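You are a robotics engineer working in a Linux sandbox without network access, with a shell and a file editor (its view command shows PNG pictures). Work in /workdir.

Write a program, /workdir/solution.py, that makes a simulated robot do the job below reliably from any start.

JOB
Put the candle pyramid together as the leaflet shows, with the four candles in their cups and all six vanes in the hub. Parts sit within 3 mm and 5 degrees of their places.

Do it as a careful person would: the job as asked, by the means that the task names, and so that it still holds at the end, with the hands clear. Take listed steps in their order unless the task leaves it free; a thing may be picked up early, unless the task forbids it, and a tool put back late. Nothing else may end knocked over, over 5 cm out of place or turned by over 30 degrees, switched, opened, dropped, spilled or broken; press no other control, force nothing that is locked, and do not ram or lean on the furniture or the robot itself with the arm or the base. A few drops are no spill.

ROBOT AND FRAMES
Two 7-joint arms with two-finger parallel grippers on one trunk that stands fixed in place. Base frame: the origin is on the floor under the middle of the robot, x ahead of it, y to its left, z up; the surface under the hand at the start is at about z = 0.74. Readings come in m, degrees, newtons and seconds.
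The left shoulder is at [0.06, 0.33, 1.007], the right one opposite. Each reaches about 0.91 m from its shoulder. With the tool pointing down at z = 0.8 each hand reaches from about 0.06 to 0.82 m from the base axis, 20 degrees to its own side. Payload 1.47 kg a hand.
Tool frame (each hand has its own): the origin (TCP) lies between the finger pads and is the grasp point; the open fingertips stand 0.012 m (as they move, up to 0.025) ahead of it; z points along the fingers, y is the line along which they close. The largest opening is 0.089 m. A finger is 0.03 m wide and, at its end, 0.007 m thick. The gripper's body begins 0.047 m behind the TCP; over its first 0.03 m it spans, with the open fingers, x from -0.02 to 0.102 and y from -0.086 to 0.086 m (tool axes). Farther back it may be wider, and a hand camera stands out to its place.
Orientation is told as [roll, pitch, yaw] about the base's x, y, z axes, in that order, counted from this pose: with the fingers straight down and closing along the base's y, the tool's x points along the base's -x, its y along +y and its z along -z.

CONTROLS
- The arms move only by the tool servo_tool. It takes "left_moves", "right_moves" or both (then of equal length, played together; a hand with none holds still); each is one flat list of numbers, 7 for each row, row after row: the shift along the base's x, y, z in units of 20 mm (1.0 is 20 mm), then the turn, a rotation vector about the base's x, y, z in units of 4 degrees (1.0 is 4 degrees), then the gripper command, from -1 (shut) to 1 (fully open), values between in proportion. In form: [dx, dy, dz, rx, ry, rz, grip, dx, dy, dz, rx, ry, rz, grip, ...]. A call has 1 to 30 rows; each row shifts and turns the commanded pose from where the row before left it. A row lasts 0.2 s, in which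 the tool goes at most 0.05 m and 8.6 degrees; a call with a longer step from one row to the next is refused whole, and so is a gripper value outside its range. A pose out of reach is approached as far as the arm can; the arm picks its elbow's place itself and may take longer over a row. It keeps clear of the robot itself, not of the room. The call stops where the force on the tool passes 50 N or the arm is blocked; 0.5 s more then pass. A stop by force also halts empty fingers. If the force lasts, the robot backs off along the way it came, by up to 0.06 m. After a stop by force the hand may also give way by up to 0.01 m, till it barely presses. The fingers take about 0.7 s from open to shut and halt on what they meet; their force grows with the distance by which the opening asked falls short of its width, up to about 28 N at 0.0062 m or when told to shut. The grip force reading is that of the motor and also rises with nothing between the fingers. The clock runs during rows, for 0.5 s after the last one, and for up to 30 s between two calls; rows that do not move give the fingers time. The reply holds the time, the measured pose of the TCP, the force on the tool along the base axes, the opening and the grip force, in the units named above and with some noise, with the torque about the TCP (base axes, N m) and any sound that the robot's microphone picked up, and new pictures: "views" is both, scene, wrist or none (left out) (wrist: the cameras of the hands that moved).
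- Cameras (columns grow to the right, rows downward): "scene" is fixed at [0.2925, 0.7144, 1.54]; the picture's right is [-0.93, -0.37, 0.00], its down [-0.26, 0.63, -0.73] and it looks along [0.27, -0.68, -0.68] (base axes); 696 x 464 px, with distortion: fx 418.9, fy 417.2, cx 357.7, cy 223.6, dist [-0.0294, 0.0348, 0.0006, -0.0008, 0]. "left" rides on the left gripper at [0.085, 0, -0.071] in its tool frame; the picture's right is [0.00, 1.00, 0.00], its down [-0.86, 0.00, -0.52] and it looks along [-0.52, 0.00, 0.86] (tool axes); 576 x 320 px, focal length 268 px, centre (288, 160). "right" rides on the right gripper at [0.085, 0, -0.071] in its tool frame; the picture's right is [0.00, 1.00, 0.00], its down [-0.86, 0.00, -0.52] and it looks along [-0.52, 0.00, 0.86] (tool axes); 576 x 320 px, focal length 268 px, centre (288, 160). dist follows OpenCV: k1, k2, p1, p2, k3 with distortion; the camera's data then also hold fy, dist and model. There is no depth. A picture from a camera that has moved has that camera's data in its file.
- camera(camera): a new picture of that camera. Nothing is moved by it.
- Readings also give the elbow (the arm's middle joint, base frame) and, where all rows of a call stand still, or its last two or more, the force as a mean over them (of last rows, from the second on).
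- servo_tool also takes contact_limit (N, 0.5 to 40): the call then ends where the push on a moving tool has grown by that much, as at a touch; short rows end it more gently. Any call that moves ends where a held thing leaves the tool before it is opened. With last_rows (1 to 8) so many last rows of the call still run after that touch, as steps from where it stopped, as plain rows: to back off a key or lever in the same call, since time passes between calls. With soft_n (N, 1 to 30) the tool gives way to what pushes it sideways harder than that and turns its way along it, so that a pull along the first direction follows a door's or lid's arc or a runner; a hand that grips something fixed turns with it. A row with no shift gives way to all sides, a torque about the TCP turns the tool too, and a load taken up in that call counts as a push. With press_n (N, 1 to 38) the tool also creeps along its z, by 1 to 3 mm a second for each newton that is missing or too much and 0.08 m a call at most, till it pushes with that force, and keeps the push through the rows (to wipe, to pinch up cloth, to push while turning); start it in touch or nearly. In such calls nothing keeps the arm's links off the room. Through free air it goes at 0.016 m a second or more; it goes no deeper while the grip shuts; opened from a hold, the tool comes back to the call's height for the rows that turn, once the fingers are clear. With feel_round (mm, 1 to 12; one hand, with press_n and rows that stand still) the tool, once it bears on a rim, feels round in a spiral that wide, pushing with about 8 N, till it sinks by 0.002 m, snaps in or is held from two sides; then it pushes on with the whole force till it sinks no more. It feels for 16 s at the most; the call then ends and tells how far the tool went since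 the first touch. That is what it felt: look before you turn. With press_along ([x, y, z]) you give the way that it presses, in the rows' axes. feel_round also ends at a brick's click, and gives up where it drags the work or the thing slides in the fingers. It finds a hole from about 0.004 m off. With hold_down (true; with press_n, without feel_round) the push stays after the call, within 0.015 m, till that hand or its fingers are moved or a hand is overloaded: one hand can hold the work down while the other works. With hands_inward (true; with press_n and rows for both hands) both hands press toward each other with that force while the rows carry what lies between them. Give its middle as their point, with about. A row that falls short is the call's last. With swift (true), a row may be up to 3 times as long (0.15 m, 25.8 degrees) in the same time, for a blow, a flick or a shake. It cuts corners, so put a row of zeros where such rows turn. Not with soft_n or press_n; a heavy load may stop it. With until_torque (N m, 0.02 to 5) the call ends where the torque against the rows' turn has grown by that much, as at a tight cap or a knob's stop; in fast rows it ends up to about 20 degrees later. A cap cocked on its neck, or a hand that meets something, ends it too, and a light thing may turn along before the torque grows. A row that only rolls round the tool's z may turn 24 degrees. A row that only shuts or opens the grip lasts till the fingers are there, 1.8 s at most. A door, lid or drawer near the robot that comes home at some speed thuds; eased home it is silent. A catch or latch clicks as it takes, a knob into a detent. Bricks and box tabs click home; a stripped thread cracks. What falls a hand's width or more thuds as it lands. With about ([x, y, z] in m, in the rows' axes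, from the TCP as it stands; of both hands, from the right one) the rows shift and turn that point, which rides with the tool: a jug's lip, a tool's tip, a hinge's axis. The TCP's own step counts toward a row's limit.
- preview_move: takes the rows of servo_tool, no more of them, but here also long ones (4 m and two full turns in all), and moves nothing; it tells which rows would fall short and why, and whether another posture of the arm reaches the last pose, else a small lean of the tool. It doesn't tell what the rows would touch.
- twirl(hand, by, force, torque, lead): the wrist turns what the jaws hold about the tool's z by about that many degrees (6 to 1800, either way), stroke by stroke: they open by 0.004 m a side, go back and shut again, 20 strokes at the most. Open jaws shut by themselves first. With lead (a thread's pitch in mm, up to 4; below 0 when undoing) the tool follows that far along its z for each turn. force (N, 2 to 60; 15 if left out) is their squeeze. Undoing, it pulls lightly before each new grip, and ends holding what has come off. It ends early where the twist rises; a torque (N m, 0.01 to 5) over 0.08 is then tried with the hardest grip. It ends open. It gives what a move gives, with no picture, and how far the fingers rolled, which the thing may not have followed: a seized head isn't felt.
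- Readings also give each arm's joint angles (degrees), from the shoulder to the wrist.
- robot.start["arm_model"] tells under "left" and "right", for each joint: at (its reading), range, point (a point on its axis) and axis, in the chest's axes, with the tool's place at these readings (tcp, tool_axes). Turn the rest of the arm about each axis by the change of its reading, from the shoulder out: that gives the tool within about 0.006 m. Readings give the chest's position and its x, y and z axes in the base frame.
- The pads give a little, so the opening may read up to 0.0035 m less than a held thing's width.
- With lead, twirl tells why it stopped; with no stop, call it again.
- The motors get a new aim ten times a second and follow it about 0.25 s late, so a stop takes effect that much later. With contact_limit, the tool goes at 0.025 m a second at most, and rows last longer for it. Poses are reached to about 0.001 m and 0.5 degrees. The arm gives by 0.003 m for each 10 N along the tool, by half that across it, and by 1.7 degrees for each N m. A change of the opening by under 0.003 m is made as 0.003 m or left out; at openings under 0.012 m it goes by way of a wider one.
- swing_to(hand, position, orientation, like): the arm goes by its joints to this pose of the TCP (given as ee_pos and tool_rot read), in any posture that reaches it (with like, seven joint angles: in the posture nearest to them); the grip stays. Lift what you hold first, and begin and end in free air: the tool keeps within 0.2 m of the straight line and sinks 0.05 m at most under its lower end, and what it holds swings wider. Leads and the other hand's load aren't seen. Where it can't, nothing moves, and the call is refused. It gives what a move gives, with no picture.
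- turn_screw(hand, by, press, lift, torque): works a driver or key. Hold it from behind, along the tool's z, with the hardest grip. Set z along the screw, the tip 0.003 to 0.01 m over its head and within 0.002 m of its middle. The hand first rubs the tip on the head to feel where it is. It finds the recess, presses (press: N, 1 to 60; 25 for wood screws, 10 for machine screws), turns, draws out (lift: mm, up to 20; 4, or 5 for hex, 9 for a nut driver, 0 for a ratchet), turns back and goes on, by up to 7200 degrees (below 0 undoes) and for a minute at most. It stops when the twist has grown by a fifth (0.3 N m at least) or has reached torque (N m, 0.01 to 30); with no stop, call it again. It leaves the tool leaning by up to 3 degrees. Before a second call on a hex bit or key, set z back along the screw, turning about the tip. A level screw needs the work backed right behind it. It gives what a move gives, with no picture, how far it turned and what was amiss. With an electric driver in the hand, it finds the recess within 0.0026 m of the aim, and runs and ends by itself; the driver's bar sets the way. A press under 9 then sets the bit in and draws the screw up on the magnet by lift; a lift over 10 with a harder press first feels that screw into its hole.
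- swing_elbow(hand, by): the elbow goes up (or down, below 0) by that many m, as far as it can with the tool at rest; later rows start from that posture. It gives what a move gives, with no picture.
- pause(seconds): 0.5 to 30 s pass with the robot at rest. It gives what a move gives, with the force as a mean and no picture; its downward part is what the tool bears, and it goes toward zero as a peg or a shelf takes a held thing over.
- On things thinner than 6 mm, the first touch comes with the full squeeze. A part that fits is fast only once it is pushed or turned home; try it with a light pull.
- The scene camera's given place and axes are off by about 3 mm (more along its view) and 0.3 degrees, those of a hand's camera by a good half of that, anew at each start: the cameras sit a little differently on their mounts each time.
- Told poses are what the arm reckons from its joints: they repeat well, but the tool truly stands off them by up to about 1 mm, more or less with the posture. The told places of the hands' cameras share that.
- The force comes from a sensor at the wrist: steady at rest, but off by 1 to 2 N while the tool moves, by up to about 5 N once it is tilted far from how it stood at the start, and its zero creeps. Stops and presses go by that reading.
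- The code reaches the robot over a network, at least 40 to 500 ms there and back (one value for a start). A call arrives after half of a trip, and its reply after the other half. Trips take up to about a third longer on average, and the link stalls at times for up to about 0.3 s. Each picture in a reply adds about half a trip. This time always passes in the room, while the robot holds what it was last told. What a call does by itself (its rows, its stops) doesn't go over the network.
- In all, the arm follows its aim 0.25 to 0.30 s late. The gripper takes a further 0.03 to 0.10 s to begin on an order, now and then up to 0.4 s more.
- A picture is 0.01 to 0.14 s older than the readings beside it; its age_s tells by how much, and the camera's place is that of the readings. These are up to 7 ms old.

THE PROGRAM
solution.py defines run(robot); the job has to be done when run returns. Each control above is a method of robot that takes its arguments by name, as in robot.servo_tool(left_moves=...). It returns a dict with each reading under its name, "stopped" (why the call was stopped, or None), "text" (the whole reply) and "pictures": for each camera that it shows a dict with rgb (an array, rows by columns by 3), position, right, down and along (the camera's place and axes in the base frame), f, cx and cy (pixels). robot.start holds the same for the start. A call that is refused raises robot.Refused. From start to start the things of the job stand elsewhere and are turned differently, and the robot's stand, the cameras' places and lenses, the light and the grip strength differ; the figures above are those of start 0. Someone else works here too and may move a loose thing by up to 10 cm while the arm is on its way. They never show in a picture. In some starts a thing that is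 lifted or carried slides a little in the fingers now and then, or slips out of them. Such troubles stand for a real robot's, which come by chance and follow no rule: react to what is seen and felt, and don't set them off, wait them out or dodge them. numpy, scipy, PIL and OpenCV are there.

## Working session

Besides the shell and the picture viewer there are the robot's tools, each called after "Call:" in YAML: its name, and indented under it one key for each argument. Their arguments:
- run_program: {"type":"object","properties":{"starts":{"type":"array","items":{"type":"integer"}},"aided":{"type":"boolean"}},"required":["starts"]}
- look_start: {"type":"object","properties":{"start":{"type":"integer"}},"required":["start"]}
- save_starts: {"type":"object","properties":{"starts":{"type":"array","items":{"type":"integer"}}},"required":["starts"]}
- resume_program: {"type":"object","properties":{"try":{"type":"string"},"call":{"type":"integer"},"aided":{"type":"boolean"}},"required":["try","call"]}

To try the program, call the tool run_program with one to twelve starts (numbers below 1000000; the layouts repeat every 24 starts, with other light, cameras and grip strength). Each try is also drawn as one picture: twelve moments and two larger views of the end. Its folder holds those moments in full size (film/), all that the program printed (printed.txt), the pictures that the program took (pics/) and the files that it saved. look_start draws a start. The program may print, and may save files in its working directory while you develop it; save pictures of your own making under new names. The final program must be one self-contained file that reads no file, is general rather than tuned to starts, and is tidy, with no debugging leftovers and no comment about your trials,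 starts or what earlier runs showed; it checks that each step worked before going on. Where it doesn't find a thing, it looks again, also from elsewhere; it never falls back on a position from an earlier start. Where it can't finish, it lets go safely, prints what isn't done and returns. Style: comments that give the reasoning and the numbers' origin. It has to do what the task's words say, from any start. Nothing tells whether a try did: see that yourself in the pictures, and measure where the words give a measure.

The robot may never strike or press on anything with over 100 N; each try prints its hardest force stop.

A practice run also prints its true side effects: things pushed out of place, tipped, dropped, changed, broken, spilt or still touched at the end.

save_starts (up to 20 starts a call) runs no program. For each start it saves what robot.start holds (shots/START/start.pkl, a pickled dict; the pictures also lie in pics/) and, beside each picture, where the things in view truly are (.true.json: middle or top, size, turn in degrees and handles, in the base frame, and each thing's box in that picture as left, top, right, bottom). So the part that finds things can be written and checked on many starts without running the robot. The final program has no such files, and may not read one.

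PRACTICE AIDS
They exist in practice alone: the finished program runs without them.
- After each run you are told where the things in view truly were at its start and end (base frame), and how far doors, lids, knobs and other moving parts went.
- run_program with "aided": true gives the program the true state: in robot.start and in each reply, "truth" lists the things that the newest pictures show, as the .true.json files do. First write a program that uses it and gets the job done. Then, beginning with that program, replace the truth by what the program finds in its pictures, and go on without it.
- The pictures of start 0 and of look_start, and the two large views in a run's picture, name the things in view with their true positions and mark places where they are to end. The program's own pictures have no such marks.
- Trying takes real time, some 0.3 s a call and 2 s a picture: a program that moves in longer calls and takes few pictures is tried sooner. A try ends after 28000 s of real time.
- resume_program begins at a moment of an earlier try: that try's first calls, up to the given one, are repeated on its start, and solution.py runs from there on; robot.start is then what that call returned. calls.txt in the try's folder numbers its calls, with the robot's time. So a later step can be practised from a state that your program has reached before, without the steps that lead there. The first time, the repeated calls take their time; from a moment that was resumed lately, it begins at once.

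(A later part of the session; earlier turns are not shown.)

```bash
cd /workdir && cat src/c_vision.py src/d_search.py
```

```text
# ---------------------------------------------------------------------------
# Pictures, and fitting a shape's edges to them.
# ---------------------------------------------------------------------------

class View:
    """A hand camera's picture, with where the camera, its own fingers and the other hand stood."""

    def __init__(self, picture, mount, tool, opening, other_hand=()):
        axes = np.column_stack([picture["right"], picture["down"], picture["along"]])
        self.told = frame(picture["position"], Rotation.from_matrix(axes).as_matrix())
        self.pose = self.told @ mount
        self.tool, self.opening = tool, opening
        self.hands = [(finger_shadow(round(opening, 3)), tool), *other_hand]
        self.focal = picture["f"]
        self.centre = np.array([picture["cx"], picture["cy"]]) - 0.5  # as an array index
        self.rgb = np.asarray(picture["rgb"], np.float32)
        self.size = np.array(self.rgb.shape[1::-1])

    @property
    def eye(self):
        return self.pose[:3, 3]

    def project(self, points):
        local = (points - self.eye) @ self.pose[:3, :3]
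        return self.centre + self.focal * local[..., :2] / np.maximum(local[..., 2:], 1e-3)

    def covers(self, pixels, border=2):
        return np.all((pixels >= border) & (pixels <= self.size - 1 - border), axis=-1)

    def onto(self, pixels, height):
        """Where the sight lines of these pixels meet the level plane at this height."""
        flat = (np.asarray(pixels, float) - self.centre) / self.focal
        sight = np.concatenate([flat, np.ones_like(flat[..., :1])], axis=-1) @ self.pose[:3, :3].T
        return self.eye + sight * (height - self.eye[2]) / np.minimum(sight[..., 2:], -1e-3)

    def sees(self, points, blockers, fingers=True):
        """Which points lie in the picture with no (shape, pose) and no hand in front of them."""
        seen = self.covers(self.project(points))
        for shape, pose in self.hands[0 if fingers else 1:] + list(blockers):
            back = inverse(pose)
            seen[seen] = ~shape.hides(carry(back, points[seen]), carry(back, self.eye))
        return seen

    def edges_of(self, shape, pose, blockers, fingers=True):
        """The shape's visible edge points and directions, in its own frame."""
        points, tangents = shape.contour(carry(inverse(pose), self.eye))
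        seen = self.sees(carry(pose, points), [(shape, pose), *blockers], fingers)
        return points[seen], tangents[seen]

    def steps_across(self, pixels, normals, reach):
        """Colour steps along each normal: their offsets in pixels and how likely each is an edge."""
        offsets = np.arange(-reach - 2, reach + 2.1, 0.5)
        along = normals[:, ::-1] * (1, -1)
        profile = 0
        for aside in (-1, 0, 1):  # averaging along the edge calms the grain
            at = ((pixels + aside * along)[:, None] + offsets[:, None] * normals[:, None]).astype(np.float32)
            profile = profile + cv2.remap(self.rgb, at[..., 0], at[..., 1], cv2.INTER_CUBIC,
                                          borderMode=cv2.BORDER_REPLICATE) / 3
        slope = np.linalg.norm(ndimage.gaussian_filter1d(profile, 1.2, axis=1, order=1, mode="nearest"), axis=2) * 2
        before, here, after = slope[:, :-2], slope[:, 1:-1], slope[:, 2:]
        peak = (here > before) & (here >= after)
        places = offsets[1:-1] + 0.25 * (before - after) / np.minimum(before - 2 * here + after, -1e-9) * peak
        # Grain stays under about 6 grey levels a pixel. Sharpening puts weaker
        # echoes up to 2.5 pixels beside a true edge.
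        strongest = ndimage.maximum_filter1d(slope, 11, axis=1)[:, 1:-1]
        return places, peak * here ** 2 / (here ** 2 + 6.0 ** 2) * here / (strongest + 1e-9)


@dataclass
class Sighting:
    """A shape in a picture; `place` gives its pose for a vector of unknowns."""
    view: View
    shape: Shape
    place: Callable
    blockers: Sequence = ()
    fingers: bool = True  # whether the camera's own fingers can hide it


@dataclass
class Fit:
    unknowns: np.ndarray
    shown: np.ndarray  # for each visible model edge point, how clearly its picture shows it (0 to 1)
    owners: np.ndarray  # and the sighting that it belongs to
    doubt: np.ndarray  # covariance of the unknowns
    pose: np.ndarray = None

    @property
    def support(self):
        return self.shown.sum() / max(len(self.shown), 1)


def fit_edges(sightings, sigma, reach=5, start=None):
    """Find the unknowns, each about 0 +- sigma, that lay the shapes' edges on the pictures' edges.

    `reach` is how many pixels away an edge is looked for. Each model point is
    drawn to the nearby colour steps, within a width that shrinks.
    """
    size = len(sigma)
    fit = Fit(np.zeros(size) if start is None else start, np.zeros(0), np.zeros(0, int), np.diag(sigma ** 2))
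    for first, last in [(reach / 2, 2.0)] * (reach > 8) + [(min(reach, 8) / 2, 1.0), (1.2, 0.6), (0.7, 0.45)]:
        rows, places, weights, owners = [], [], [], []
        for index, item in enumerate(sightings):
            view, pose = item.view, item.place(fit.unknowns)
            points, tangents = view.edges_of(item.shape, pose, item.blockers, item.fingers)
            if len(points):
                pixels = view.project(carry(pose, points))
                normals = unit(view.project(carry(pose, points + tangents * 1e-4)) - pixels)[:, ::-1] * (1, -1)
                moved = [view.project(carry(item.place(fit.unknowns + step), points)) for step in np.diag(sigma) * 1e-3]
                rows.append(np.einsum("knd,nd->nk", np.array(moved) - pixels, normals) * 1e3)
                offsets, strengths = view.steps_across(pixels, normals, np.ceil(2 * first))
                places.append(offsets)
                weights.append(strengths)
                owners += [index] * len(points)
        if not rows:
            break
        rows, places, weights, step = np.vstack(rows), np.vstack(places), np.vstack(weights), np.zeros(size)
        for width in np.geomspace(max(first, last), last, 10):
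            pull = weights * np.exp(-0.5 * ((places - (rows @ step)[:, None]) / width) ** 2)
            total = pull.sum(axis=1)
            target = (pull * places).sum(axis=1) / (total + 1e-9)
            # Neighbouring points share their errors, so each counts as a one-pixel measure.
            weighted = rows.T * total / (total + 0.15) / max(width, 1.0) ** 2
            doubt = np.linalg.inv(weighted @ rows + np.eye(size))
            step = doubt @ (weighted @ target - fit.unknowns / sigma)
        close = np.abs(places - (rows @ step)[:, None]) < 0.8
        fit = Fit(fit.unknowns + step * sigma, (weights * close).max(axis=1), np.array(owners),
                  doubt * np.outer(sigma, sigma))
    return fit


def fit_pose(shape, prior, views, sigma, about=None, blockers=(), reach=5, start=None):
    """Fit one shape, which is within `sigma` of `prior` as a motion of the frame `about`."""
    about = prior if about is None else about
    within = inverse(about) @ prior

    def place(step):
        return about @ nudge(step) @ within

    fit = fit_edges([Sighting(view, shape, place, blockers) for view in views], sigma, reach, start)
    fit.pose = place(fit.unknowns)
    return fit


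def fit_mount(views, base=None):
    """Where one hand's camera truly sits: from its own fingers and, for the
    turn, from the base lying level on the table. Corrects the views."""
    def seen_as(view, pose, unknowns):
        return view.pose @ inverse(view.pose @ nudge(unknowns[:6])) @ pose

    outline = finger_outline(views[0].opening)
    sightings = [Sighting(view, outline, lambda u, view=view: seen_as(view, view.tool @ nudge(u[6:12]), u), fingers=False)
                 for view in views]
    # The mount is off by up to 5 mm and half a degree; the fingers repeat to 0.3 mm.
    sigma = np.r_[spread(2.5, 0.3), spread(0.3, 0.1)]
    if base:
        sightings += [Sighting(view, base.shape, lambda u, view=view: seen_as(view, base.pose @ nudge(u[12:]), u))
                      for view in views]
        sigma = np.r_[sigma, spread((3, 3, 0.1), (0.02, 0.02, 2))]
    fit = fit_edges(sightings, sigma, reach=8 if base else 18)
    for view in views:
        view.pose = view.pose @ nudge(fit.unknowns[:6])
    return inverse(views[0].told) @ views[0].pose, fit


# ---------------------------------------------------------------------------
# Finding things. Every picture votes on which colour each small cell of space
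# has; a part's colours are slid through those votes, and its edges then fitted.
# ---------------------------------------------------------------------------

COLOURS = ["unseen", "other", "mat", "fir", "red", "white", "dark", "light"]  # brass counts as light wood


def lying(roll, pitch, height):
    return shift(z=height * MM) @ turn("y", pitch) @ turn("x", roll)


# How a loose thing lies firmly on the mat (on a face of its convex hull that has its
# centre of mass above it), and how it may also stand, in a holder or just balanced.
FLAT = lying(0, 0, 0)
FIRM = {"turntable": [lying(0, 27.5, 0.6), lying(0, 105.3, 58.5)],
        "tree": [FLAT, lying(0, 102, 25.5)],
        "pillar": [lying(0, 90, 9)],
        "candle": [FLAT, lying(0, 90, 7)],
        "bar": [FLAT, lying(90, 0, 11.8)],
        "vane": [lying(-80, -6, 6.7), lying(90, -8, 7.1), lying(-32, 13, 14.7), lying(152, 4, 19.3)]}
STANDING = {"turntable": [lying(0, 0, 6), FLAT], "pillar": [FLAT], "candle": [lying(0, 0, 6)],
            "vane": [lying(0, 3.4, 16)]}
RESTS = {kind: STANDING.get(kind, []) + FIRM.get(kind, [FLAT]) for kind in SHAPES}
# Pillars and vanes have the colour of their holders, so their seats are checked one by one.
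SEATS = {"pillar block": ("pillar", [shift(x * MM, 0, 6 * MM) for x in (-25, 25)]),
         "rack": ("vane", [shift(-6 * MM, y * MM) @ lying(0, 3.4, HOLDER_TOP) for y in range(-130, 131, 52)])}
ROUND = ("turntable", "tree", "pillar", "candle")  # these look the same when turned about their axis


def silhouette(view, shape, pose, border):
    """The pixels that a shape covers, and a border round them."""
    mask = np.zeros(view.rgb.shape[:2], np.uint8)
    for solid in shape.solids:
        corners = carry(pose, solid.corners)
        corners = corners[(corners - view.eye) @ view.pose[:3, 2] > 0.01]
        if len(corners) > 2:
            cv2.fillConvexPoly(mask, cv2.convexHull(view.project(corners).round().astype(np.int32)), 1)
    return cv2.dilate(mask, cv2.getStructuringElement(cv2.MORPH_ELLIPSE, (2 * border + 1,) * 2)) > 0


@functools.lru_cache(maxsize=40)
def colour_labels(view):
    """Each pixel's index in COLOURS. Taken as log ratios to the mat's green, the colours
    hardly change with light and camera; the limits lie midway between the measured ones."""
    logs = np.log(cv2.GaussianBlur(view.rgb, (0, 0), 0.7) + 6)
    tones = np.stack([logs[..., 0] - logs[..., 1], logs[..., 2] - logs[..., 1], logs[..., 1]])
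    greenish = (tones[0] < -0.12) & (tones[0] > -0.5) & (tones[1] < 0.12) & (tones[2] > 3.8)
    mat = np.median(tones[:, greenish], axis=1) if greenish.mean() > 0.02 else np.array([-0.21, -0.16, 4.76])
    red, blue, bright = tones - mat[:, None, None]
    tests = {"unseen": np.any([silhouette(view, shape, pose, 4) for shape, pose in view.hands], axis=0),
             "fir": red < -0.2, "mat": (red < 0.12) & (bright > -1), "red": (red > 0.75) & (blue > -0.5),
             "dark": (red > 0.3) & (blue - 0.25 * bright > -0.13), "other": bright < -1,
             "white": (red < 0.31) & (blue > -0.03), "light": red > 0.15}
    return np.select(list(tests.values()), [COLOURS.index(name) for name in tests], 1).astype(np.uint8)


def fill(views, part, blockers=()):
    """How much of a part has its colour in the pictures; two thirds if none of it can be seen."""
    points, colours, weights = pattern(part.kind, 0)
    points = carry(part.pose, points[weights > 0])
    wanted = np.array([COLOURS.index(colour) for colour in colours[weights > 0]])
    right = seen = 0
    for view in views:
        visible = view.sees(points, blockers)
        found = colour_labels(view)[tuple(view.project(points[visible]).round().astype(int).T[::-1])]
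        right, seen = right + np.sum(found == wanted[visible]), seen + np.count_nonzero(found)
    return (right + 2) / (seen + 3)


class Votes:
    """What the pictures say about the cells over a stretch of the table."""

    def __init__(self, views, low, high, pitch):
        self.views, self.pitch, self.origin = views, pitch, np.array([*low, TABLE])
        ranges = [np.arange(a, b, pitch, dtype=np.float32) for a, b in zip(self.origin, (*high, TABLE + 0.155))]
        self.cells = np.stack(np.meshgrid(*ranges, indexing="ij"), axis=-1)
        self.pixels = [view.project(self.cells.reshape(len(self.cells), -1, 3)).round().clip(-1, 999).astype(np.int16)
                       for view in views]
        self.labels = [colour_labels(view) for view in views]
        self.claimed = [np.zeros(labels.shape, bool) for labels in self.labels]
        self.seen = self.gather([labels > 0 for labels in self.labels])

    def gather(self, images):
        total = sum(cv2.remap(image.astype(np.float32), pixels, None, cv2.INTER_NEAREST)
                    for image, pixels in zip(images, self.pixels))
        return total.reshape(self.cells.shape[:3])

    def share(self, colour):
        """1 where all pictures agree on the colour. Another colour may be something in front,
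        but bare mat behind a cell shows that it is empty. The right colour says little where
        a known thing already accounts for it."""
        worth = np.array([{colour: 1.0, "unseen": 0.0}.get(name, -1.5 if name == "mat" else -0.5) for name in COLOURS])
        votes = self.gather([np.where(claimed, np.minimum(worth[labels], 0.35), worth[labels])
                             for labels, claimed in zip(self.labels, self.claimed)])
        return np.clip(votes / np.maximum(self.seen, 1.5), 0, 1)

    def claim(self, part):
        own = [COLOURS.index(solid.colour) for solid in part.shape.solids if solid.colour]
        for view, labels, claimed in zip(self.views, self.labels, self.claimed):
            border = int(view.focal * 0.003 / np.linalg.norm(part.middle - view.eye)) + 1
            covered = silhouette(view, part.shape, part.pose, border)
            claimed |= covered & (np.isin(labels, own) if own else labels != COLOURS.index("light"))

    def nearest_views(self, point):
        views = sorted(self.views, key=lambda view: np.linalg.norm(view.eye - point))
        return [view for view in views if view.sees(point[None], [])[0]][:4]

    def largest(self, mask):
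        """The x and y of the cells in the largest patch of a map."""
        patches, _ = ndimage.label(mask)
        return self.cells[:, :, 0, :2][patches == np.argmax(np.bincount(patches.ravel(), minlength=2)[1:]) + 1]

    def mat_corners(self):
        on_mat = self.largest(self.share("mat")[:, :, 0] > 0.6)
        return on_mat.min(axis=0), on_mat.max(axis=0)

    def leaflet(self):
        """It is the largest white patch on the mat, once its printed pictures are closed over."""
        white = ndimage.binary_closing(self.share("white")[:, :, 0] > 0.38, iterations=3)
        patch = self.largest(ndimage.binary_opening(white, np.ones((9, 9))))
        if len(patch) * self.pitch ** 2 < 0.04:
            return None
        middle, _, angle = cv2.minAreaRect(patch / MM)
        facing = turn("z", (angle + 45) % 90 - 45)
        return Part("leaflet", shift(*np.array(middle) * MM, TABLE) @ facing @ shift(x=-LEAFLET_DEPTH / 2 * MM))

    def seated(self, holder, known):
        """The parts that stand in a holder's seats."""
        kind, seats = SEATS[holder.kind]
        away = holder.pose @ turn("z", 0 if holder.pose[0, 0] > 0 else 180)  # the blades point away from the robot
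        found = []
        for pose in (away @ seat for seat in seats):
            if any(part.kind == kind and gap(part.pose, pose) < 0.01 for part in known):
                continue
            fit = fit_pose(SHAPES[kind], pose, self.nearest_views(pose[:3, 3]), spread((1.5, 1.5, 0.5), 1.5), reach=3,
                           blockers=[(part.shape, part.pose) for part in known])
            dbg("      seat", kind, "%.2f %.2f" % (fit.support, fill(self.views, Part(kind, fit.pose))), fmt(inverse(pose) @ fit.pose))  #D
            if fit.support > 0.4 and fill(self.views, Part(kind, fit.pose)) > 0.9:
                found.append(Part(kind, fit.pose))
        return found

    def claim_beyond(self, low, high):
        """The tables next to the mat have their own colours and clutter."""
        for view, claimed in zip(self.views, self.claimed):
            ground = view.onto(np.indices(claimed.shape)[::-1].transpose(1, 2, 0), TABLE)[..., :2]
            claimed |= np.any((ground < low + 0.005) | (ground > high - 0.005), axis=-1)


@functools.lru_cache(maxsize=None)
def pattern(kind, rest_index):
    """Points that have a colour (weight above 0) or, just beside the thing, don't have it."""
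    shape, rest, random = SHAPES[kind], RESTS[kind][rest_index], np.random.default_rng(0)
    points, colours, body = [], [], []
    for solid in shape.solids:
        inside = random.uniform(solid.low, solid.high, (30000, 3))
        inside = inside[solid.distance(inside) < 0]
        inside = inside[carry(rest, inside)[:, 2] < 0.15]
        if solid.colour:
            chosen = list(inside[:24 if points else 72])  # the first solid is the main one
            points, colours = points + chosen, colours + [solid.colour] * len(chosen)
            body.append(carry(rest, inside[:4000]))
    body = np.vstack(body)
    angles = random.uniform(0, 2 * np.pi, (8, len(body)))
    beside = (body + 0.008 * np.stack([np.cos(angles), np.sin(angles), 0 * angles], axis=-1)).reshape(-1, 3)
    beside = beside[KDTree(body[:, :2]).query(beside[:, :2])[0] > 0.006]
    beside = carry(inverse(rest), random.permutation(beside)[:96])
    weights = np.r_[np.full(len(points), 1 / len(points)), np.full(len(beside), -1 / len(beside))]
    return np.vstack([points, beside]), np.array(colours + colours[:1] * len(beside)), weights


def freedom(kind):
    """How far a loose thing may be from a guess, as a motion about its middle in the base's
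    axes. Vanes may lean on other things and the turntable tips; the rest lie level."""
    return {"vane": spread(3, 6), "turntable": spread((4, 4, 2), 3)}.get(kind, spread((4, 4, 0.2), (0.05, 0.05, 4)))


class Search:
    """The hunt for one kind of thing in a set of votes."""

    def __init__(self, votes, kind):
        self.votes, self.kind, self.shape = votes, kind, SHAPES[kind]
        self.shares = {colour: votes.share(colour) for colour in {solid.colour for solid in self.shape.solids} - {None}}

    def scores(self, index, poses):
        """The match in colour, up to 1, of each pose."""
        points, colours, weights = pattern(self.kind, index)
        cells = (np.array([carry(pose, points) for pose in poses]) - self.votes.origin) / self.votes.pitch
        cells[..., 2] = np.maximum(cells[..., 2], 0)
        return sum(ndimage.map_coordinates(self.shares[colour], cells[:, colours == colour].transpose(2, 0, 1), order=1)
                   @ weights[colours == colour] for colour in set(colours))

    def slide(self):
        """Guesses (score, way of lying, pose), the best first: a few places for each heading."""
        found, pitch, size = [], self.votes.pitch, self.votes.seen.shape
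        for index, rest in enumerate(RESTS[self.kind]):
            points, colours, weights = pattern(self.kind, index)
            anchor = carry(rest, points[:72].mean(axis=0))
            layer = self.shares[colours[0]][:, :, round(anchor[2] / pitch)]
            spots = np.argwhere(ndimage.maximum_filter(layer, 3) > 0.55)
            spots = spots[::1 + len(spots) // 4000]
            flat = np.ravel_multi_index((*spots.T, 0), size)
            upright_round = self.kind in (*ROUND, "hub") and tilt(rest) < 1
            for angle in range(0, 60 if upright_round else 360, 6) if len(spots) else []:
                pose = turn("z", angle) @ frame(-anchor * (1, 1, 0)) @ rest
                offsets = np.round(carry(pose, points) / pitch).astype(int) @ (size[1] * size[2], size[2], 1)
                scores = sum(self.shares[colour].take(flat[:, None] + offsets[colours == colour], mode="clip")
                             @ weights[colours == colour] for colour in set(colours))
                for _ in range(3):
                    spot = spots[scores.argmax()]
                    found.append((scores.max(), index, frame(self.votes.cells[(*spot, 0)]) @ pose))
                    scores[np.linalg.norm(spots - spot, axis=1) * pitch < 0.03] = 0
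        return sorted(found, key=lambda guess: -guess[0])

    def climb(self, index, pose):
        """Improve a guess by trying small changes to it."""
        random = np.random.default_rng(0)
        for size in np.geomspace(1, 0.15, 12):
            middle = frame(carry(pose, self.shape.middle))
            steps = random.normal(size=(50, 6)) * freedom(self.kind) * size * (np.arange(50) > 0)[:, None]
            poses = [middle @ nudge(step) @ inverse(middle) @ pose for step in steps]
            pose = poses[self.scores(index, poses).argmax()]
        return pose

    def best(self, known, tries=12):
        """The best match that isn't one of the known things, and how good it is (up to 2)."""
        blockers = [(part.shape, part.pose) for part in known]
        taken = [part.middle for part in known if part.kind == self.kind]
        results, tried = [(None, 0.0)], []
        for score, index, pose in self.slide():
            if len(tried) == tries or score < 0.15 or score + 1.1 < max(quality for _, quality in results):
                break
            middle = carry(pose, self.shape.middle)
            alike = [other for other in tried if other[0] == index and np.linalg.norm(other[1] - middle) < 0.02]
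            if any(np.linalg.norm(other - middle) < 0.012 for other in taken) or len(alike) >= self.headings(index) \
                    or any(angle_between(other[2], pose[:3, 0]) < 10 for other in alike):
                continue
            tried.append((index, middle, pose[:3, 0]))
            pose = self.climb(index, pose)
            fit = fit_pose(self.shape, pose, self.votes.nearest_views(middle), freedom(self.kind), frame(middle),
                           blockers, reach=4)
            if len(fit.shown) > 30 and all(np.linalg.norm(other - carry(fit.pose, self.shape.middle)) > 0.012 for other in taken):
                results.append((Part(self.kind, fit.pose), self.scores(index, [fit.pose])[0] + fit.support))
                dbg("      try", self.kind, index, "%.2f %.2f %.2f" % (score, results[-1][1] - fit.support, fit.support), middle.round(3), round(heading(fit.pose)), round(tilt(fit.pose)))  #D
        return max(results, key=lambda result: result[1])

    def headings(self, index):
        """How many headings are worth a try at one place: colours don't show the hub's slots."""
        upright = tilt(RESTS[self.kind][index]) < 1
        return 4 if self.kind == "hub" else 1 if upright and self.kind in ROUND else 2


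KIT = {"base": 1, "hub": 1, "turntable": 1, "tree": 1, "bar": 1, "candle": 4, "vane": 6, "pillar": 2}
HOLDERS = {"rack": 1, "pillar block": 1, "candle block": 1, "rest": 1}


def take_stock(votes, known):
    """Add what the votes show to the known things. Light wood comes last: first the
    holders with what stands in them, so that only loose pieces are left over."""
    for part in known:
        votes.claim(part)
    # True things score 1.1 to 1.8, chance likenesses under 1, and less in the rare colours.
    # One block is much like another, so the clear matches among them are settled first.
    for kinds, least in ((list(KIT)[:-2], 0.9), (HOLDERS, 1.25), (HOLDERS, 1.05), (list(KIT)[-2:], 1.0)):
        for kind in kinds:
            while sum(part.kind == kind for part in known) < KIT.get(kind, 1):
                part, quality = Search(votes, kind).best(known)
                dbg("   found", kind, "%.2f" % quality, part and part.middle.round(3))  #D
                if quality < least:
                    break
                for found in [part] + (votes.seated(part, known + [part]) if kind in SEATS else []):
                    votes.claim(found)
                    known.append(found)
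```

```bash
cd /workdir && cat tmp/lg.sh tmp/ed.py tmp/st.py build.py; ls runs | tail -8; grep -v "^         rows" runs/018_start23/log.txt | cut -c1-190 | head -150
```

```text
#!/bin/bash
# brief log
grep -h "TROUBLE\|^take\|SEATED\|CHECK\|GONE\|no route\|preview\|lowered\|measured\|LEARNED" "$@" | grep -v "rows " | cut -c1-170
def sub(name, old, new, count=1):
    import glob
    path=glob.glob(f'/workdir/src/{name}*')[0] if len(name)==1 else '/workdir/'+name
    s=open(path).read()
    assert old in s, (path, old[:70])
    open(path,'w').write(s.replace(old,new,count))
import sys,pickle,json,glob
sys.path.insert(0,'/workdir/tmp')
from sol import *
class Fake: pass
def state(run,n):
    s=int(run.split('start')[1])%24
    r=Fake();r.start=pickle.load(open(f'/workdir/shots/{s}/start.pkl','rb'))
    S=pickle.load(open(f'/workdir/runs/{run}/state{n}.pkl','rb'))
    rig=Rig(r);rig.mat=S['mat'];rig.parts=[Part(k,p) for k,p,_ in S['parts']]
    for part,(_,_,seat) in zip(rig.parts,S['parts']):
        if seat: part.seat=Seat(rig.parts[seat[0]],*seat[1:])
    for i,a in enumerate(rig.arms):
        a.mount=S['mounts'][i];a.opening=(S['grips'][i]+1)/2*FULL_OPENING;a.tool=S['tools'][i] if 'tools' in S else a.rest
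    return rig
def tool_of(js):
    d=json.load(open(js));cam=frame(d['position'],Rotation.from_matrix(np.column_stack([d['right'],d['down'],d['along']])).as_matrix())
    C=CAMERA.copy();C[:3,:3]=Rotation.from_matrix(C[:3,:3]).as_matrix()
    return cam@inverse(C)
import sys,glob,re,pickle
final='--final' in sys.argv
args=[a for a in sys.argv[1:] if not a.startswith('--')]
s=''.join(open(f).read() for f in sorted(glob.glob('/workdir/src/*.py')))
if final: s=''.join(l for l in s.splitlines(True) if not l.rstrip().endswith('#D'))
else: s+='\n\n'+open('/workdir/dev/hooks.py').read()
if '--resume' in sys.argv:   # build.py --resume runs/NNN_startS CHECKPOINT [dev files]
    run,n,*args=args
    raw=open(f'{run}/state{n}.pkl','rb').read();t=pickle.loads(raw)['t']
    calls=[l.split() for l in open(f'{run}/calls.txt') if l[0].isdigit()]
    print('call',[c for c in calls if abs(float(c[1])-t)<0.25][:4])
    s+=f'''
def restore(robot):
    S=_pk.loads({raw!r})
    robot.start.setdefault('arm_model',{pickle.load(open('/workdir/shots/'+str(int(run.split('start')[1].strip('/'))%24)+'/start.pkl','rb'))['arm_model']!r})
    rig=Rig(robot);rig.mat=S['mat'];rig.parts=[Part(k,p) for k,p,_ in S['parts']];rig.room_made=True
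    for part,(_,_,seat) in zip(rig.parts,S['parts']):
        if seat: part.seat=Seat(rig.parts[seat[0]],*seat[1:])
    for a,m,g in zip(rig.arms,S['mounts'],S['grips']): a.mount,a.grip_command=m,g
    return rig
def run(robot):
    rig=restore(robot);assemble(rig,True)
    for arm in rig.arms: rig.park(arm)
'''
for f in args: s+='\n\n'+open(f).read()
open('/workdir/solution.py','w').write(s)
open('/workdir/tmp/sol.py','w').write(s)
012_start11
013_start11
014_start11
015_start11
016_start11
017_start11
017_start23
018_start23
CHECKPOINT 1 seated 9 t 0.0 cpu 0
      no route right [ 0.31  -0.53   1.097]
take hub left price 0.3 grip [2.0, 0.0, 54.0, 178.5, 0.0, -23.5] w 20  
    fit 1 views [1] offs []
       hub       sup 0.79 n 360 fill 0.84 d [-1.4, -1.5, 1.3, 0.1, 0.0, -0.1] T [-1.3, -1.0, -0.5] tilt 0.2/0.0
    fit 2 views [2, 3] offs [[-0.4, 1.7, 0.4]]
       hub       sup 0.80 n 584 fill 0.87 d [0.0, 0.0, -1.3, 0.0, 0.0, 0.1] T [-0.4, -0.9, -0.0] tilt 0.7/1.0
       bar       sup 0.82 n 570 fill 0.97 d [-0.1, 0.3, -1.1, -0.2, 0.0, 0.0] T [-1.0, 0.2, -0.3] tilt 0.3/0.0
       base      sup 0.66 n 137 fill 0.83 d [0.3, 0.7, -0.5, 0.1, 0.0, 0.0] T [-0.3, -0.2, -1.0] tilt 0.1/0.0
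    fit 3 views [4, 5] offs [[-0.5, 1.3, 0.5]]
       hub       sup 0.81 n 575 fill 0.85 d [0.3, 0.1, 0.1, -0.1, 0.2, -0.1] T [0.1, -0.1, -0.2] tilt 0.3/1.0
       bar       sup 0.81 n 530 fill 0.96 d [0.0, 0.2, -1.3, -0.1, 0.0, 0.0] T [-0.6, 0.2, -0.3] tilt 0.2/0.0
       base      sup 0.75 n 215 fill 0.90 d [-0.2, -0.4, -0.3, 0.1, 0.0, 0.0] T [0.1, -0.1, -0.8] tilt 0.1/0.0
   lowered: [-0.4, -1.0, -18.0, -0.3, -0.1, 0.3] F [0.3 0.2 0.5]
    fit 4 views [6, 7] offs [[-0.3, 1.5, 0.3]]
       hub       sup 0.83 n 551 fill 0.86 d [0.1, -0.2, -0.1, 0.0, 0.0, 0.0] T [-0.4, -0.4, 0.0] tilt 0.2/0.0
       bar       sup 0.91 n 286 fill 0.91 d [0.0, 0.0, -1.4, -0.2, 0.0, -0.1] T [-0.9, 0.0, -0.1] tilt 0.3/0.0
       base      sup 0.80 n 294 fill 0.92 d [0.1, 0.2, -0.1, 0.1, 0.0, 0.0] T [-0.1, -0.1, -0.6] tilt 0.1/0.0
   measured [-0.1, -0.7, -17.5, -0.2, -0.2, 0.2] F [ 0.3  0.3 -0.5]
LEARNED bore 37.5294126685539
      guess hub [0.4, 1.0, -0.1, -0.1, -0.2, 0.1] [0.83, 0.83, 0.56, 0.56, 0.56, 0.48, 0.56, 0.56, 0.56, 0.83]
    fit 5 views [8, 9] offs [[-0.1, 1.4, 0.2]]
       hub       sup 0.85 n 732 fill 0.88 d [-0.1, -0.2, -0.7, -0.2, -0.3, 0.0] T [-0.2, 0.2, 0.3] tilt 0.3/0.0
       bar       sup 0.89 n 291 fill 0.90 d [0.0, 0.3, -1.0, -0.1, 0.0, 0.0] T [-1.2, 0.3, -0.1] tilt 0.2/0.0
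       base      sup 0.76 n 213 fill 0.92 d [0.3, 0.2, -0.4, 0.1, 0.0, 0.0] T [-0.5, -0.1, -0.9] tilt 0.1/0.0
   SEATED hub [-0.1, -0.2, -0.7, -0.2, -0.3, 0.0] 0.8495993
CHECKPOINT 2 seated 10 t 758.1 cpu 4
take vane left price 2.3 grip [-4.2, 0.0, 31.0, 178.5, 0.0, 23.5] w 12  
    fit 6 views [10] offs []
       vane      sup 0.81 n 259 fill 0.99 d [-0.4, -0.6, -1.6, 0.6, -3.3, -0.2] T [0.2, -0.2, -2.5] tilt 0.3/3.0
take vane left price 10.8 grip [-7.3, -1.8, 32.1, -177.0, -15.6, 15.0] w 15  stop
    fit 7 views [11, 10] offs [[0.6, 0.2, -0.6]]
       vane      sup 0.80 n 501 fill 1.00 d [-0.5, -0.2, 1.6, 0.1, 2.0, 0.0] T [-0.4, -0.4, -0.9] tilt 2.2/3.0
    fit 8 views [12] offs []
       vane      sup 0.21 n 220 fill 0.89 d [0.8, 0.2, -2.3, 5.5, -0.4, -0.2] T [1.2, -6.5, -0.8] tilt 6.6/3.0
      guess vane [2.8, 0.9, -4.4, -0.2, -30.3, -2.8] [0.23, 0.19, 0.22, 0.22, 0.23, 0.19, 0.19, 0.19, 0.23, 0.24, 0.4, 0.17]
    fit 9 views [12] offs []
       vane      sup 0.41 n 233 fill 0.92 d [1.4, 0.2, -1.7, -2.8, -0.6, -1.8] T [-9.9, -5.4, -22.9] tilt 33.6/3.0
CHECKPOINT 3 seated 10 t 797.9 cpu 8
take vane left price 1.6 grip [-4.2, 0.0, 31.0, 0.0, 165.0, 0.0] w 12  
    fit 10 views [13] offs []
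       vane      sup 0.22 n 350 fill 0.79 d [-2.2, -2.2, 0.0, -6.1, -0.6, 3.0] 
TROUBLE the vane isn't where it was seen
CHECKPOINT 4 seated 10 t 807.4 cpu 9
    fit 11 views [19, 25, 18, 24] offs [[0.4, 0.5, -0.2], [0.1, -0.3, 0.1], [0.6, 0.3, -0.0]]
       base      sup 0.74 n1803 fill 0.92 d [-0.6, -0.4, 0.1, 0.0, 0.0, 0.0] T [0.2, -0.3, -0.4] tilt 0.1/0.0
    fit 12 views [21, 22, 23, 24] offs [[-0.2, -0.1, 0.1], [0.7, -0.1, 0.0], [-0.2, -0.0, -0.2]]
       rack      sup 0.03 n1772 fill 0.01 d [1.1, -1.9, -0.2, 0.0, 0.0, 0.3] 
   GONE rack [0.691 0.293 0.75 ] False
    fit 13 views [23, 24, 22, 21] offs [[0.9, -0.1, 0.2], [-0.5, -0.6, 0.3], [0.5, 0.4, -0.0]]
       vane      sup 0.07 n1271 fill 0.00 d [-1.0, 0.1, 1.7, -3.1, -1.7, 0.0] 
   GONE vane [0.722 0.165 0.763] False
    fit 14 views [25, 20, 19, 24] offs [[0.1, 1.5, -0.9], [-0.6, 0.8, 0.9], [-0.4, -0.6, -0.0]]
       vane      sup 0.31 n1377 fill 0.89 d [-1.7, 0.0, -4.6, 1.6, -2.4, 1.5] 
   GONE vane [0.316 0.238 0.743] False
    fit 15 views [21, 22, 23, 24] offs [[2.0, -0.8, 0.2], [1.9, 0.8, 0.5], [-0.9, 0.8, 0.1]]
       vane      sup 0.07 n1305 fill 0.00 d [3.5, -1.6, 1.9, -10.8, 8.8, 0.4] 
   GONE vane [0.727 0.319 0.765] False
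    fit 16 views [21, 22, 24] offs [[-0.4, 0.1, 0.0], [0.6, -0.7, -0.4]]
       vane      sup 0.08 n 942 fill 0.01 d [-0.4, 1.0, -1.6, -2.4, -6.3, 0.0] 
   GONE vane [0.723 0.374 0.761] False
    fit 17 views [15, 16, 18] offs [[-0.3, 0.1, 0.4], [-0.2, -0.0, 0.6]]
       pillar block sup 0.87 n 489 fill 0.98 d [-0.1, -0.1, 0.2, 0.0, 0.0, -0.4] 
    fit 18 views [14, 19, 15, 18] offs [[0.2, -0.9, -0.1], [-0.4, 0.3, -0.1], [-0.4, -0.8, 0.1]]
       candle block sup 0.77 n 653 fill 0.96 d [0.0, 0.1, 0.0, 0.0, 0.0, 0.0] 
    fit 19 views [20, 21, 25] offs [[-0.9, 0.0, -0.0], [-0.4, 1.0, 0.4]]
       vane      sup 0.89 n1110 fill 1.00 d [0.2, 0.3, -1.5, 0.2, -0.1, 0.0] T [0.8, 0.9, -1.5] tilt 78.9/80.0
    fit 20 views [20, 21, 22, 25] offs [[-0.5, -0.0, -0.1], [-0.8, -0.2, 0.1], [-0.5, 1.2, -0.1]]
       vane      sup 0.85 n1419 fill 0.99 d [0.2, 0.4, -1.8, -0.1, 0.0, 0.0] T [0.3, 0.3, -1.4] tilt 78.4/80.0
    fit 21 views [19, 25, 18] offs [[0.2, 0.7, 0.1], [0.1, 0.1, 0.3]]
       turntable sup 0.97 n 271 fill 0.96 d [-0.1, 0.1, 0.3, 0.3, 0.3, 0.0] T [0.9, -0.3, 0.9] tilt 0.4/0.0
    fit 22 views [19, 25, 18] offs [[0.4, 0.0, -0.4], [-0.3, -0.1, 0.2]]
       bar       sup 0.83 n 485 fill 0.92 d [-0.4, 0.2, -1.7, -0.1, 0.0, -0.1] T [-0.9, 0.3, -0.3] tilt 0.1/0.0
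    fit 23 views [19, 25, 18, 24] offs [[0.0, 0.0, 0.0], [0.0, -0.0, -0.0], [0.1, -0.1, -0.0]]
       candle    sup 0.70 n 116 fill 0.96 d [0.4, 0.4, 0.0, 0.4, 0.5, 0.0] T [-0.0, 1.0, 2.7] tilt 0.6/0.0
    fit 24 views [19, 25, 18, 14] offs [[0.0, 0.0, 0.0], [0.0, 0.0, 0.0], [-0.1, -0.0, -0.2]]
       candle    sup 0.96 n  92 fill 0.95 d [0.0, 0.2, -1.0, 0.3, -0.1, 0.0] T [-0.7, 0.5, 1.6] tilt 0.4/0.0
    fit 25 views [25, 19, 24, 18] offs [[-0.0, -0.0, -0.0], [-0.0, 0.0, -0.0], [0.1, 0.1, 0.0]]
       candle    sup 0.88 n 287 fill 0.95 d [-0.6, 0.5, 0.0, 0.7, 0.4, 0.0] T [0.3, 0.1, 2.5] tilt 0.8/0.0
    fit 26 views [19, 25, 18, 24] offs [[1.0, -0.1, -0.0], [0.4, 1.3, 0.0], [-0.3, 0.0, -0.0]]
       candle    sup 0.91 n 325 fill 0.95 d [-0.4, -0.8, 0.0, 0.3, -0.1, 0.0] T [-0.2, -1.0, 2.6] tilt 0.3/0.0
    fit 27 views [19, 18, 25, 24] offs [[-0.1, -0.1, 0.3], [0.7, 0.0, -0.4], [0.5, -0.3, -0.1]]
       pillar    sup 0.82 n 627 fill 0.96 d [0.2, 0.1, 0.1, 0.0, 0.0, 0.0] T [-0.4, 0.1, 1.0] tilt 0.1/0.0
    fit 28 views [25, 19, 24] offs [[-0.5, -0.2, 0.2], [0.1, -0.2, 0.1]]
       pillar    sup 0.84 n 430 fill 0.99 d [-0.1, 0.2, 0.0, -0.2, 0.0, 0.0] T [0.3, 0.5, 0.8] tilt 0.3/0.0
      guess hub [-0.1, 0.1, -0.1, 0.1, -0.2, -0.1] [0.83, 0.83, 0.54, 0.54, 0.54, 0.46, 0.54, 0.53, 0.54, 0.83]
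    fit 29 views [19, 25, 18] offs [[0.5, -0.8, -0.4], [-0.4, -0.1, 0.4]]
       hub       sup 0.89 n1055 fill 0.93 d [-0.3, 0.3, -1.6, 0.1, -0.4, 0.0] T [-0.4, 0.3, -0.7] tilt 0.3/0.0
    fit 30 views [19, 25, 18] offs [[-0.4, 0.5, -0.3], [-0.8, 0.2, 0.4]]
       tree      sup 0.63 n 291 fill 0.81 d [0.5, 0.1, 0.2, 0.0, 0.8, 0.0] T [0.8, 0.2, 1.2] tilt 0.5/0.0
      try rack 0 0.88 0.86 0.69 [0.402 0.181 0.75 ] -132 0
      try rack 0 0.87 0.84 0.30 [0.414 0.167 0.75 ] 48 0
      try rack 0 0.80 0.78 0.29 [0.378 0.199 0.75 ] 48 0
      try rack 0 0.79 0.78 0.57 [0.374 0.205 0.75 ] -132 0
      try rack 0 0.75 0.80 0.61 [0.426 0.157 0.75 ] -132 0
      try rack 0 0.75 0.75 0.31 [0.45  0.135 0.75 ] 48 0
      try rack 0 0.66 0.79 0.29 [0.434 0.15  0.75 ] 48 0
      try rack 0 0.60 0.73 0.53 [0.362 0.222 0.75 ] -132 0
      try rack 0 0.55 0.66 0.50 [0.338 0.242 0.75 ] -132 0
      try rack 0 0.52 0.66 0.57 [0.453 0.131 0.75 ] -132 0
   found rack 1.55 [0.404 0.176 0.749]
      seat vane 0.16 0.59 [-2.8, -3.0, -0.9, -0.1, 1.0, 0.7]
      seat vane 0.22 0.57 [-2.3, -0.5, 0.4, -2.3, -0.3, -1.2]
      seat vane 0.19 0.57 [-1.1, -0.5, 0.4, -0.1, -2.7, 0.7]
      seat vane 0.15 0.59 [-2.1, 0.9, 1.2, 1.9, -3.6, -2.2]
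      seat vane 0.20 0.56 [-1.7, -0.9, 0.9, -2.4, 0.9, -1.6]
      seat vane 0.17 0.59 [0.3, 2.3, -0.8, -0.3, 2.4, -0.4]
      try rest 0 0.89 0.87 0.86 [ 0.785 -0.102  0.754] 11 0
      try rest 0 0.86 0.85 0.86 [ 0.787 -0.102  0.754] -169 0
   found rest 1.73 [ 0.783 -0.104  0.754]
      try vane 1 0.47 0.33 0.22 [0.273 0.185 0.752] -47 69
      try vane 0 0.47 0.48 0.26 [0.38  0.112 0.758] 46 35
      try vane 4 0.46 0.44 0.23 [0.258 0.208 0.752] 133 160
      try vane 0 0.44 0.45 0.19 [0.379 0.115 0.758] 81 38
      try vane 3 0.44 0.38 0.30 [0.297 0.189 0.748] 92 23
      try vane 1 0.42 0.32 0.22 [0.263 0.18  0.752] -47 70
      try vane 4 0.42 0.46 0.21 [0.252 0.197 0.752] 132 171
      try vane 0 0.42 0.61 0.36 [0.285 0.235 0.758] 50 48
      try vane 3 0.41 0.41 0.34 [0.38  0.117 0.748] 65 38
      try vane 1 0.41 0.53 0.35 [0.279 0.232 0.752] 22 55
      try vane 3 0.41 0.44 0.24 [0.377 0.113 0.748] 41 22
      try vane 0 0.41 0.33 0.30 [0.433 0.095 0.758] 32 22
   found vane 0.97 [0.283 0.24  0.764]
    fit 31 views [19, 25, 37, 31] offs [[0.4, 0.6, -0.2], [0.6, 0.0, 0.3], [0.3, -0.3, 0.1]]
       base      sup 0.74 n1646 fill 0.92 d [0.0, 0.0, 0.2, 0.0, 0.1, 0.0] T [0.2, -0.3, -0.3] tilt 0.1/0.0
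    fit 32 views [15, 16, 28, 27] offs [[-0.3, 0.1, 0.4], [0.0, 0.3, 0.0], [-0.1, -0.2, 0.3]]
       pillar block sup 0.88 n 637 fill 0.98 d [0.0, 0.0, 0.0, 0.0, 0.0, 0.0] 
    fit 33 views [26, 14, 19, 15] offs [[-0.2, -0.1, -0.3], [0.0, -1.3, 0.1], [-0.6, -0.0, -0.1]]
       candle block sup 0.74 n 697 fill 0.96 d [0.2, 0.4, -0.3, 0.0, 0.0, -0.1] 
    fit 34 views [20, 33, 21, 25] offs [[-0.6, -1.0, -0.3], [-0.9, 0.0, -0.0], [-0.4, 1.0, 0.5]]
       vane      sup 0.85 n1500 fill 1.00 d [0.0, 0.0, -1.7, -0.4, 0.0, 0.0] T [0.8, 0.9, -1.7] tilt 78.5/80.0
    fit 35 views [20, 21, 33, 22] offs [[-0.5, -0.0, 0.0], [-0.3, -0.6, -0.2], [-0.9, -0.1, 0.1]]
       vane      sup 0.85 n1383 fill 0.99 d [-0.1, -0.1, -2.2, 0.5, 1.3, -0.2] T [0.2, 0.2, -1.9] tilt 78.1/80.0
    fit 36 views [32, 25, 37, 31] offs [[0.4, 0.7, -0.0], [0.0, -0.3, 0.2], [-0.2, -1.0, 0.3]]
       rack      sup 0.67 n1741 fill 0.97 d [0.0, -0.4, 0.8, 0.0, 0.0, 0.1] 
    fit 37 views [17, 18, 30, 36] offs [[-0.0, -0.1, -0.1], [0.1, -0.2, 0.0], [0.1, 0.6, 0.3]]
       rest      sup 0.81 n 843 fill 0.98 d [-0.1, -0.4, 0.3, -0.1, -0.1, 0.0] 
    fit 38 views [19, 37, 25, 31] offs [[0.1, 0.1, 0.0], [0.3, 0.7, 0.1], [-0.2, -0.4, 0.1]]
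       turntable sup 0.98 n 305 fill 0.97 d [-0.1, -0.1, 0.2, -0.1, 0.0, 0.0] T [0.2, -0.1, 0.9] tilt 0.2/0.0
    fit 39 views [19, 37, 25, 31] offs [[0.8, -0.5, -0.3], [0.3, 0.1, -0.3], [0.7, -0.7, -0.5]]
       bar       sup 0.80 n 751 fill 0.96 d [-0.3, 0.2, -1.9, -0.1, 0.0, -0.2] T [-0.8, 0.3, -0.4] tilt 0.1/0.0
    fit 40 views [19, 37, 26, 25] offs [[0.2, -0.2, -0.0], [0.1, -0.2, -0.2], [0.0, 0.0, 0.0]]
       candle    sup 0.88 n 253 fill 0.92 d [0.3, 0.4, -1.0, 0.5, 0.0, 0.0] T [-0.4, 0.8, 1.8] tilt 0.4/0.0
    fit 41 views [37, 31, 19, 25] offs [[-0.6, -0.7, 0.1], [0.0, 0.0, 0.0], [0.0, 0.0, 0.0]]
       candle    sup 0.85 n 221 fill 0.41 d [2.1, -2.6, -0.8, 0.4, 5.8, 0.0] T [-0.6, 7.0, 1.7] tilt 5.8/0.0
   GONE candle [ 0.375 -0.044  0.801] True
    fit 42 views [25, 19, 37, 31] offs [[-0.1, 0.0, -0.0], [0.2, -0.1, 0.0], [0.5, -0.3, 0.0]]
       candle    sup 0.88 n 288 fill 0.92 d [-0.6, 0.5, 0.0, 0.6, 0.2, 0.0] T [0.4, 0.1, 2.6] tilt 0.7/0.0
    fit 43 views [19, 25, 18, 24] offs [[1.1, -0.1, -0.0], [0.4, 1.6, 0.0], [-0.4, 0.1, 0.0]]
       candle    sup 0.90 n 324 fill 0.95 d [-0.6, -0.9, 0.0, 0.6, 0.0, 0.0] T [-0.4, -1.3, 2.7] tilt 0.5/0.0
```

```bash
cd /workdir && grep -v "^         rows\|try \|seat vane" runs/018_start23/log.txt | cut -c1-190 | awk 'NR>135' | grep -n "hub\|take\|TROUBLE\|GONE\|SEATED\|CHECK\|lowered\|measured" | head -120
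```

```text
28:   lowered: [-0.1, 0.0, -3.2, 0.4, 1.5, 0.1] F [0.5 0.7 0. ]
36:   measured [2.1, -2.1, -1.2, -1.8, -0.9, 0.1] F [ 0.8  0.6 -0.1]
51:TROUBLE the candle isn't in the fingers as it should be
52:CHECKPOINT 5 seated 9 t 975.4 cpu 29
77:      guess hub [0.0, -0.4, 0.7, -0.5, 0.1, 0.0] [0.9, 0.9, 0.9, 0.58, 0.58, 0.49, 0.58, 0.58, 0.9, 0.89]
79:       hub       sup 0.90 n 675 fill 0.93 d [-0.4, 0.1, -1.4, -0.3, -0.1, 0.0] T [-0.3, 0.0, -0.1] tilt 0.3/0.0
107:      guess hub [0.1, 0.0, 0.8, 0.0, 0.2, 0.0] [0.85, 0.85, 0.54, 0.54, 0.54, 0.46, 0.55, 0.54, 0.54, 0.85]
109:       hub       sup 0.92 n1013 fill 0.80 d [-0.4, 0.2, -1.4, -0.1, 0.0, 0.0] T [-0.3, 0.0, -0.3] tilt 0.0/0.0
113:CHECKPOINT 6 seated 9 t 1060.8 cpu 36
114:take candle left price 0.2 grip [-3.9, 2.3, 67.2, 39.0, 145.5, -10.4] w 14  
123:   lowered: [-0.1, -0.4, -0.6, -0.6, -0.8, 0.0] F [0.2 0.5 0.3]
127:   measured [-0.5, -0.5, 0.7, -0.5, -0.4, 0.1] F [0.3 0.7 0.1]
131:   SEATED candle [-0.5, -0.8, -0.5, -0.5, 0.2, 0.0] 0.89966553
132:CHECKPOINT 7 seated 10 t 1101.8 cpu 38
133:take vane left price 4.3 grip [84.4, -22.7, -0.2, -61.3, -13.5, 8.1] w 2 second 
138:      guess hub [0.0, 0.8, 1.0, 0.5, 0.4, 0.1] [0.78, 0.78, 0.58, 0.57, 0.57, 0.57, 0.57, 0.57, 0.57, 0.78]
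141:       hub       sup 0.85 n 532 fill 0.88 d [-0.3, 0.3, -0.8, 0.3, 0.1, -0.3] T [-0.3, 0.0, 0.1] tilt 0.3/0.0
146:       hub       sup 0.83 n 516 fill 0.78 d [-0.4, 0.2, -0.6, 0.2, 0.1, 0.1] T [-0.2, 0.1, 0.3] tilt 0.3/0.0
149:   lowered: [0.4, 0.2, -0.3, -0.4, -0.3, 0.0] F [-0.9  1.5  4.4]
152:       hub       sup 0.79 n 453 fill 0.71 d [-0.1, 0.4, -0.6, 0.1, 1.6, -0.1] T [-0.7, 0.7, 0.4] tilt 1.8/1.0
155:   measured [0.0, -0.3, 0.8, -0.7, -1.3, 0.1] F [-1.   1.5  3.1]
156:      guess hub [0.5, 0.4, 0.3, 0.5, 0.5, 0.2] [0.64, 0.42, 0.63, 0.44, 0.63]
159:       hub       sup 0.87 n 575 fill 0.88 d [0.4, 0.7, -0.8, 0.3, 1.6, -0.3] T [-0.5, 0.2, -0.1] tilt 1.8/2.0
162:   SEATED vane [0.3, 0.1, 0.8, 0.8, 2.8, 0.0] 0.74813116
163:CHECKPOINT 8 seated 11 t 1210.1 cpu 44
164:take vane left price 4.5 grip [84.4, -22.7, -0.2, -61.3, -13.5, 8.1] w 2 second 
169:      guess hub [-0.2, -1.1, 0.8, -0.6, 0.3, 0.3] [0.69, 0.43, 0.39, 0.64, 0.34]
172:       hub       sup 0.89 n 476 fill 0.72 d [0.1, 0.6, -0.6, 0.3, 1.6, -0.1] T [-0.1, -0.7, 0.1] tilt 1.7/2.0
178:       hub       sup 0.86 n 480 fill 0.69 d [0.4, 0.4, -0.7, 0.3, 1.4, -0.1] T [0.2, -0.8, 0.4] tilt 1.5/2.0
182:   lowered: [0.5, -0.9, -0.1, 0.3, -0.1, 0.0] F [-0.7  1.   0.9]
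185:       hub       sup 0.86 n 424 fill 0.73 d [0.5, 0.0, -0.7, 0.0, 1.3, 0.0] T [-0.1, -1.6, 0.3] tilt 1.4/2.0
189:   measured [-0.6, -0.2, 0.8, 1.1, -0.6, 0.2] F [-1.   1.   0.2]
190:      guess hub [-0.6, 0.8, 0.6, -0.5, 0.3, -0.4] [0.57, 0.4, 0.44, 0.42, 0.58]
193:       hub       sup 0.88 n 426 fill 0.85 d [0.5, 0.3, -0.7, 0.0, 1.0, -0.4] T [0.2, -1.8, 0.3] tilt 1.2/2.0
197:   SEATED vane [0.6, -1.1, 0.5, -6.3, 0.6, -0.3] 0.56557053
198:TROUBLE the vane hasn't stayed in its seat
199:CHECKPOINT 9 seated 11 t 1315.3 cpu 47
228:      guess hub [0.7, 0.7, 0.9, 1.0, -0.2, -0.5] [0.7, 0.44, 0.39, 0.72, 0.72]
230:       hub       sup 0.83 n 325 fill 0.87 d [0.4, 1.4, -3.9, -0.1, 1.2, -6.0] T [-1.0, 0.4, -3.3] tilt 1.4/2.0
235:   GONE vane [0.519 0.002 0.956] True
265:      guess hub [0.6, -1.7, 1.4, -0.2, 0.5, 72.7] [0.33, 0.35, 0.37, 0.36, 0.39, 0.37, 0.4, 0.42, 0.43, 0.45]
267:       hub       sup 0.49 n 497 fill 0.62 d [-0.2, 0.2, -5.1, -0.9, 2.3, -7.9] T [-1.7, -0.7, -6.9] tilt 3.2/2.0
271:TROUBLE found no way to take up the next part
272:CHECKPOINT 10 seated 10 t 1435.2 cpu 65
301:      guess hub [1.0, -1.9, 3.3, 0.1, -0.2, 52.0] [0.26, 0.24, 0.25, 0.21, 0.21, 0.27, 0.24, 0.23, 0.27, 0.31]
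303:       hub       sup 0.25 n 592 fill 0.63 d [0.5, -1.0, -3.4, 0.3, 2.5, -1.2] T [-2.8, -0.4, -14.3] tilt 8.4/2.0
304:   GONE hub [ 0.456 -0.045  0.952] True
307:   found hub 0.00 None
339:   GONE tree [ 0.459 -0.047  0.855] True
340:   found hub 0.00 None
343:TROUBLE can't find the tree
344:CHECKPOINT 11 seated 8 t 1551.6 cpu 76
363:   GONE bar [ 0.458 -0.046  0.914] True
374:   found hub 0.00 None
394:   GONE turntable [ 0.46  -0.047  0.873] True
403:   GONE pillar [ 0.507 -0.106  0.844] True
406:   GONE pillar [0.408 0.011 0.844] True
407:   found hub 0.00 None
413:TROUBLE can't find the turntable
414:CHECKPOINT 12 seated 4 t 1660.8 cpu 89
431:   GONE candle [ 0.44  -0.129  0.801] True
436:   found hub 0.00 None
461:   found hub 0.00 None
468:TROUBLE can't find the turntable
```

```bash
cd /workdir && ls runs/018_start23 | head -300 | tr '\n' ' '; cat runs/018_start23/printed.txt | head -20
```

```text
calls.txt film film.png fit001.jpg fit002.jpg fit003.jpg fit004.jpg fit005.jpg fit006.jpg fit007.jpg fit008.jpg fit009.jpg fit010.jpg fit048.jpg fit049.jpg fit050.jpg fit051.jpg fit052.jpg fit053.jpg fit054.jpg fit055.jpg fit056.jpg fit057.jpg fit058.jpg fit059.jpg fit060.jpg fit061.jpg fit062.jpg fit068.jpg fit069.jpg fit074.jpg fit075.jpg fit076.jpg fit091.jpg fit092.jpg fit093.jpg fit094.jpg fit095.jpg fit096.jpg fit097.jpg fit098.jpg fit099.jpg fit100.jpg fit101.jpg fit102.jpg fit103.jpg fit104.jpg fit105.jpg fit106.jpg fit107.jpg log.txt pics printed.txt solution.py state1.pkl state10.pkl state11.pkl state12.pkl state2.pkl state3.pkl state4.pkl state6.pkl state7.pkl state8.pkl state9.pkl Setback: the vane isn't where it was seen.
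Setback: the candle isn't in the fingers as it should be.
Setback: the vane hasn't stayed in its seat.
Setback: found no way to take up the next part.
Setback: can't find the tree.
Setback: can't find the turntable.
Setback: can't find the turntable.
```

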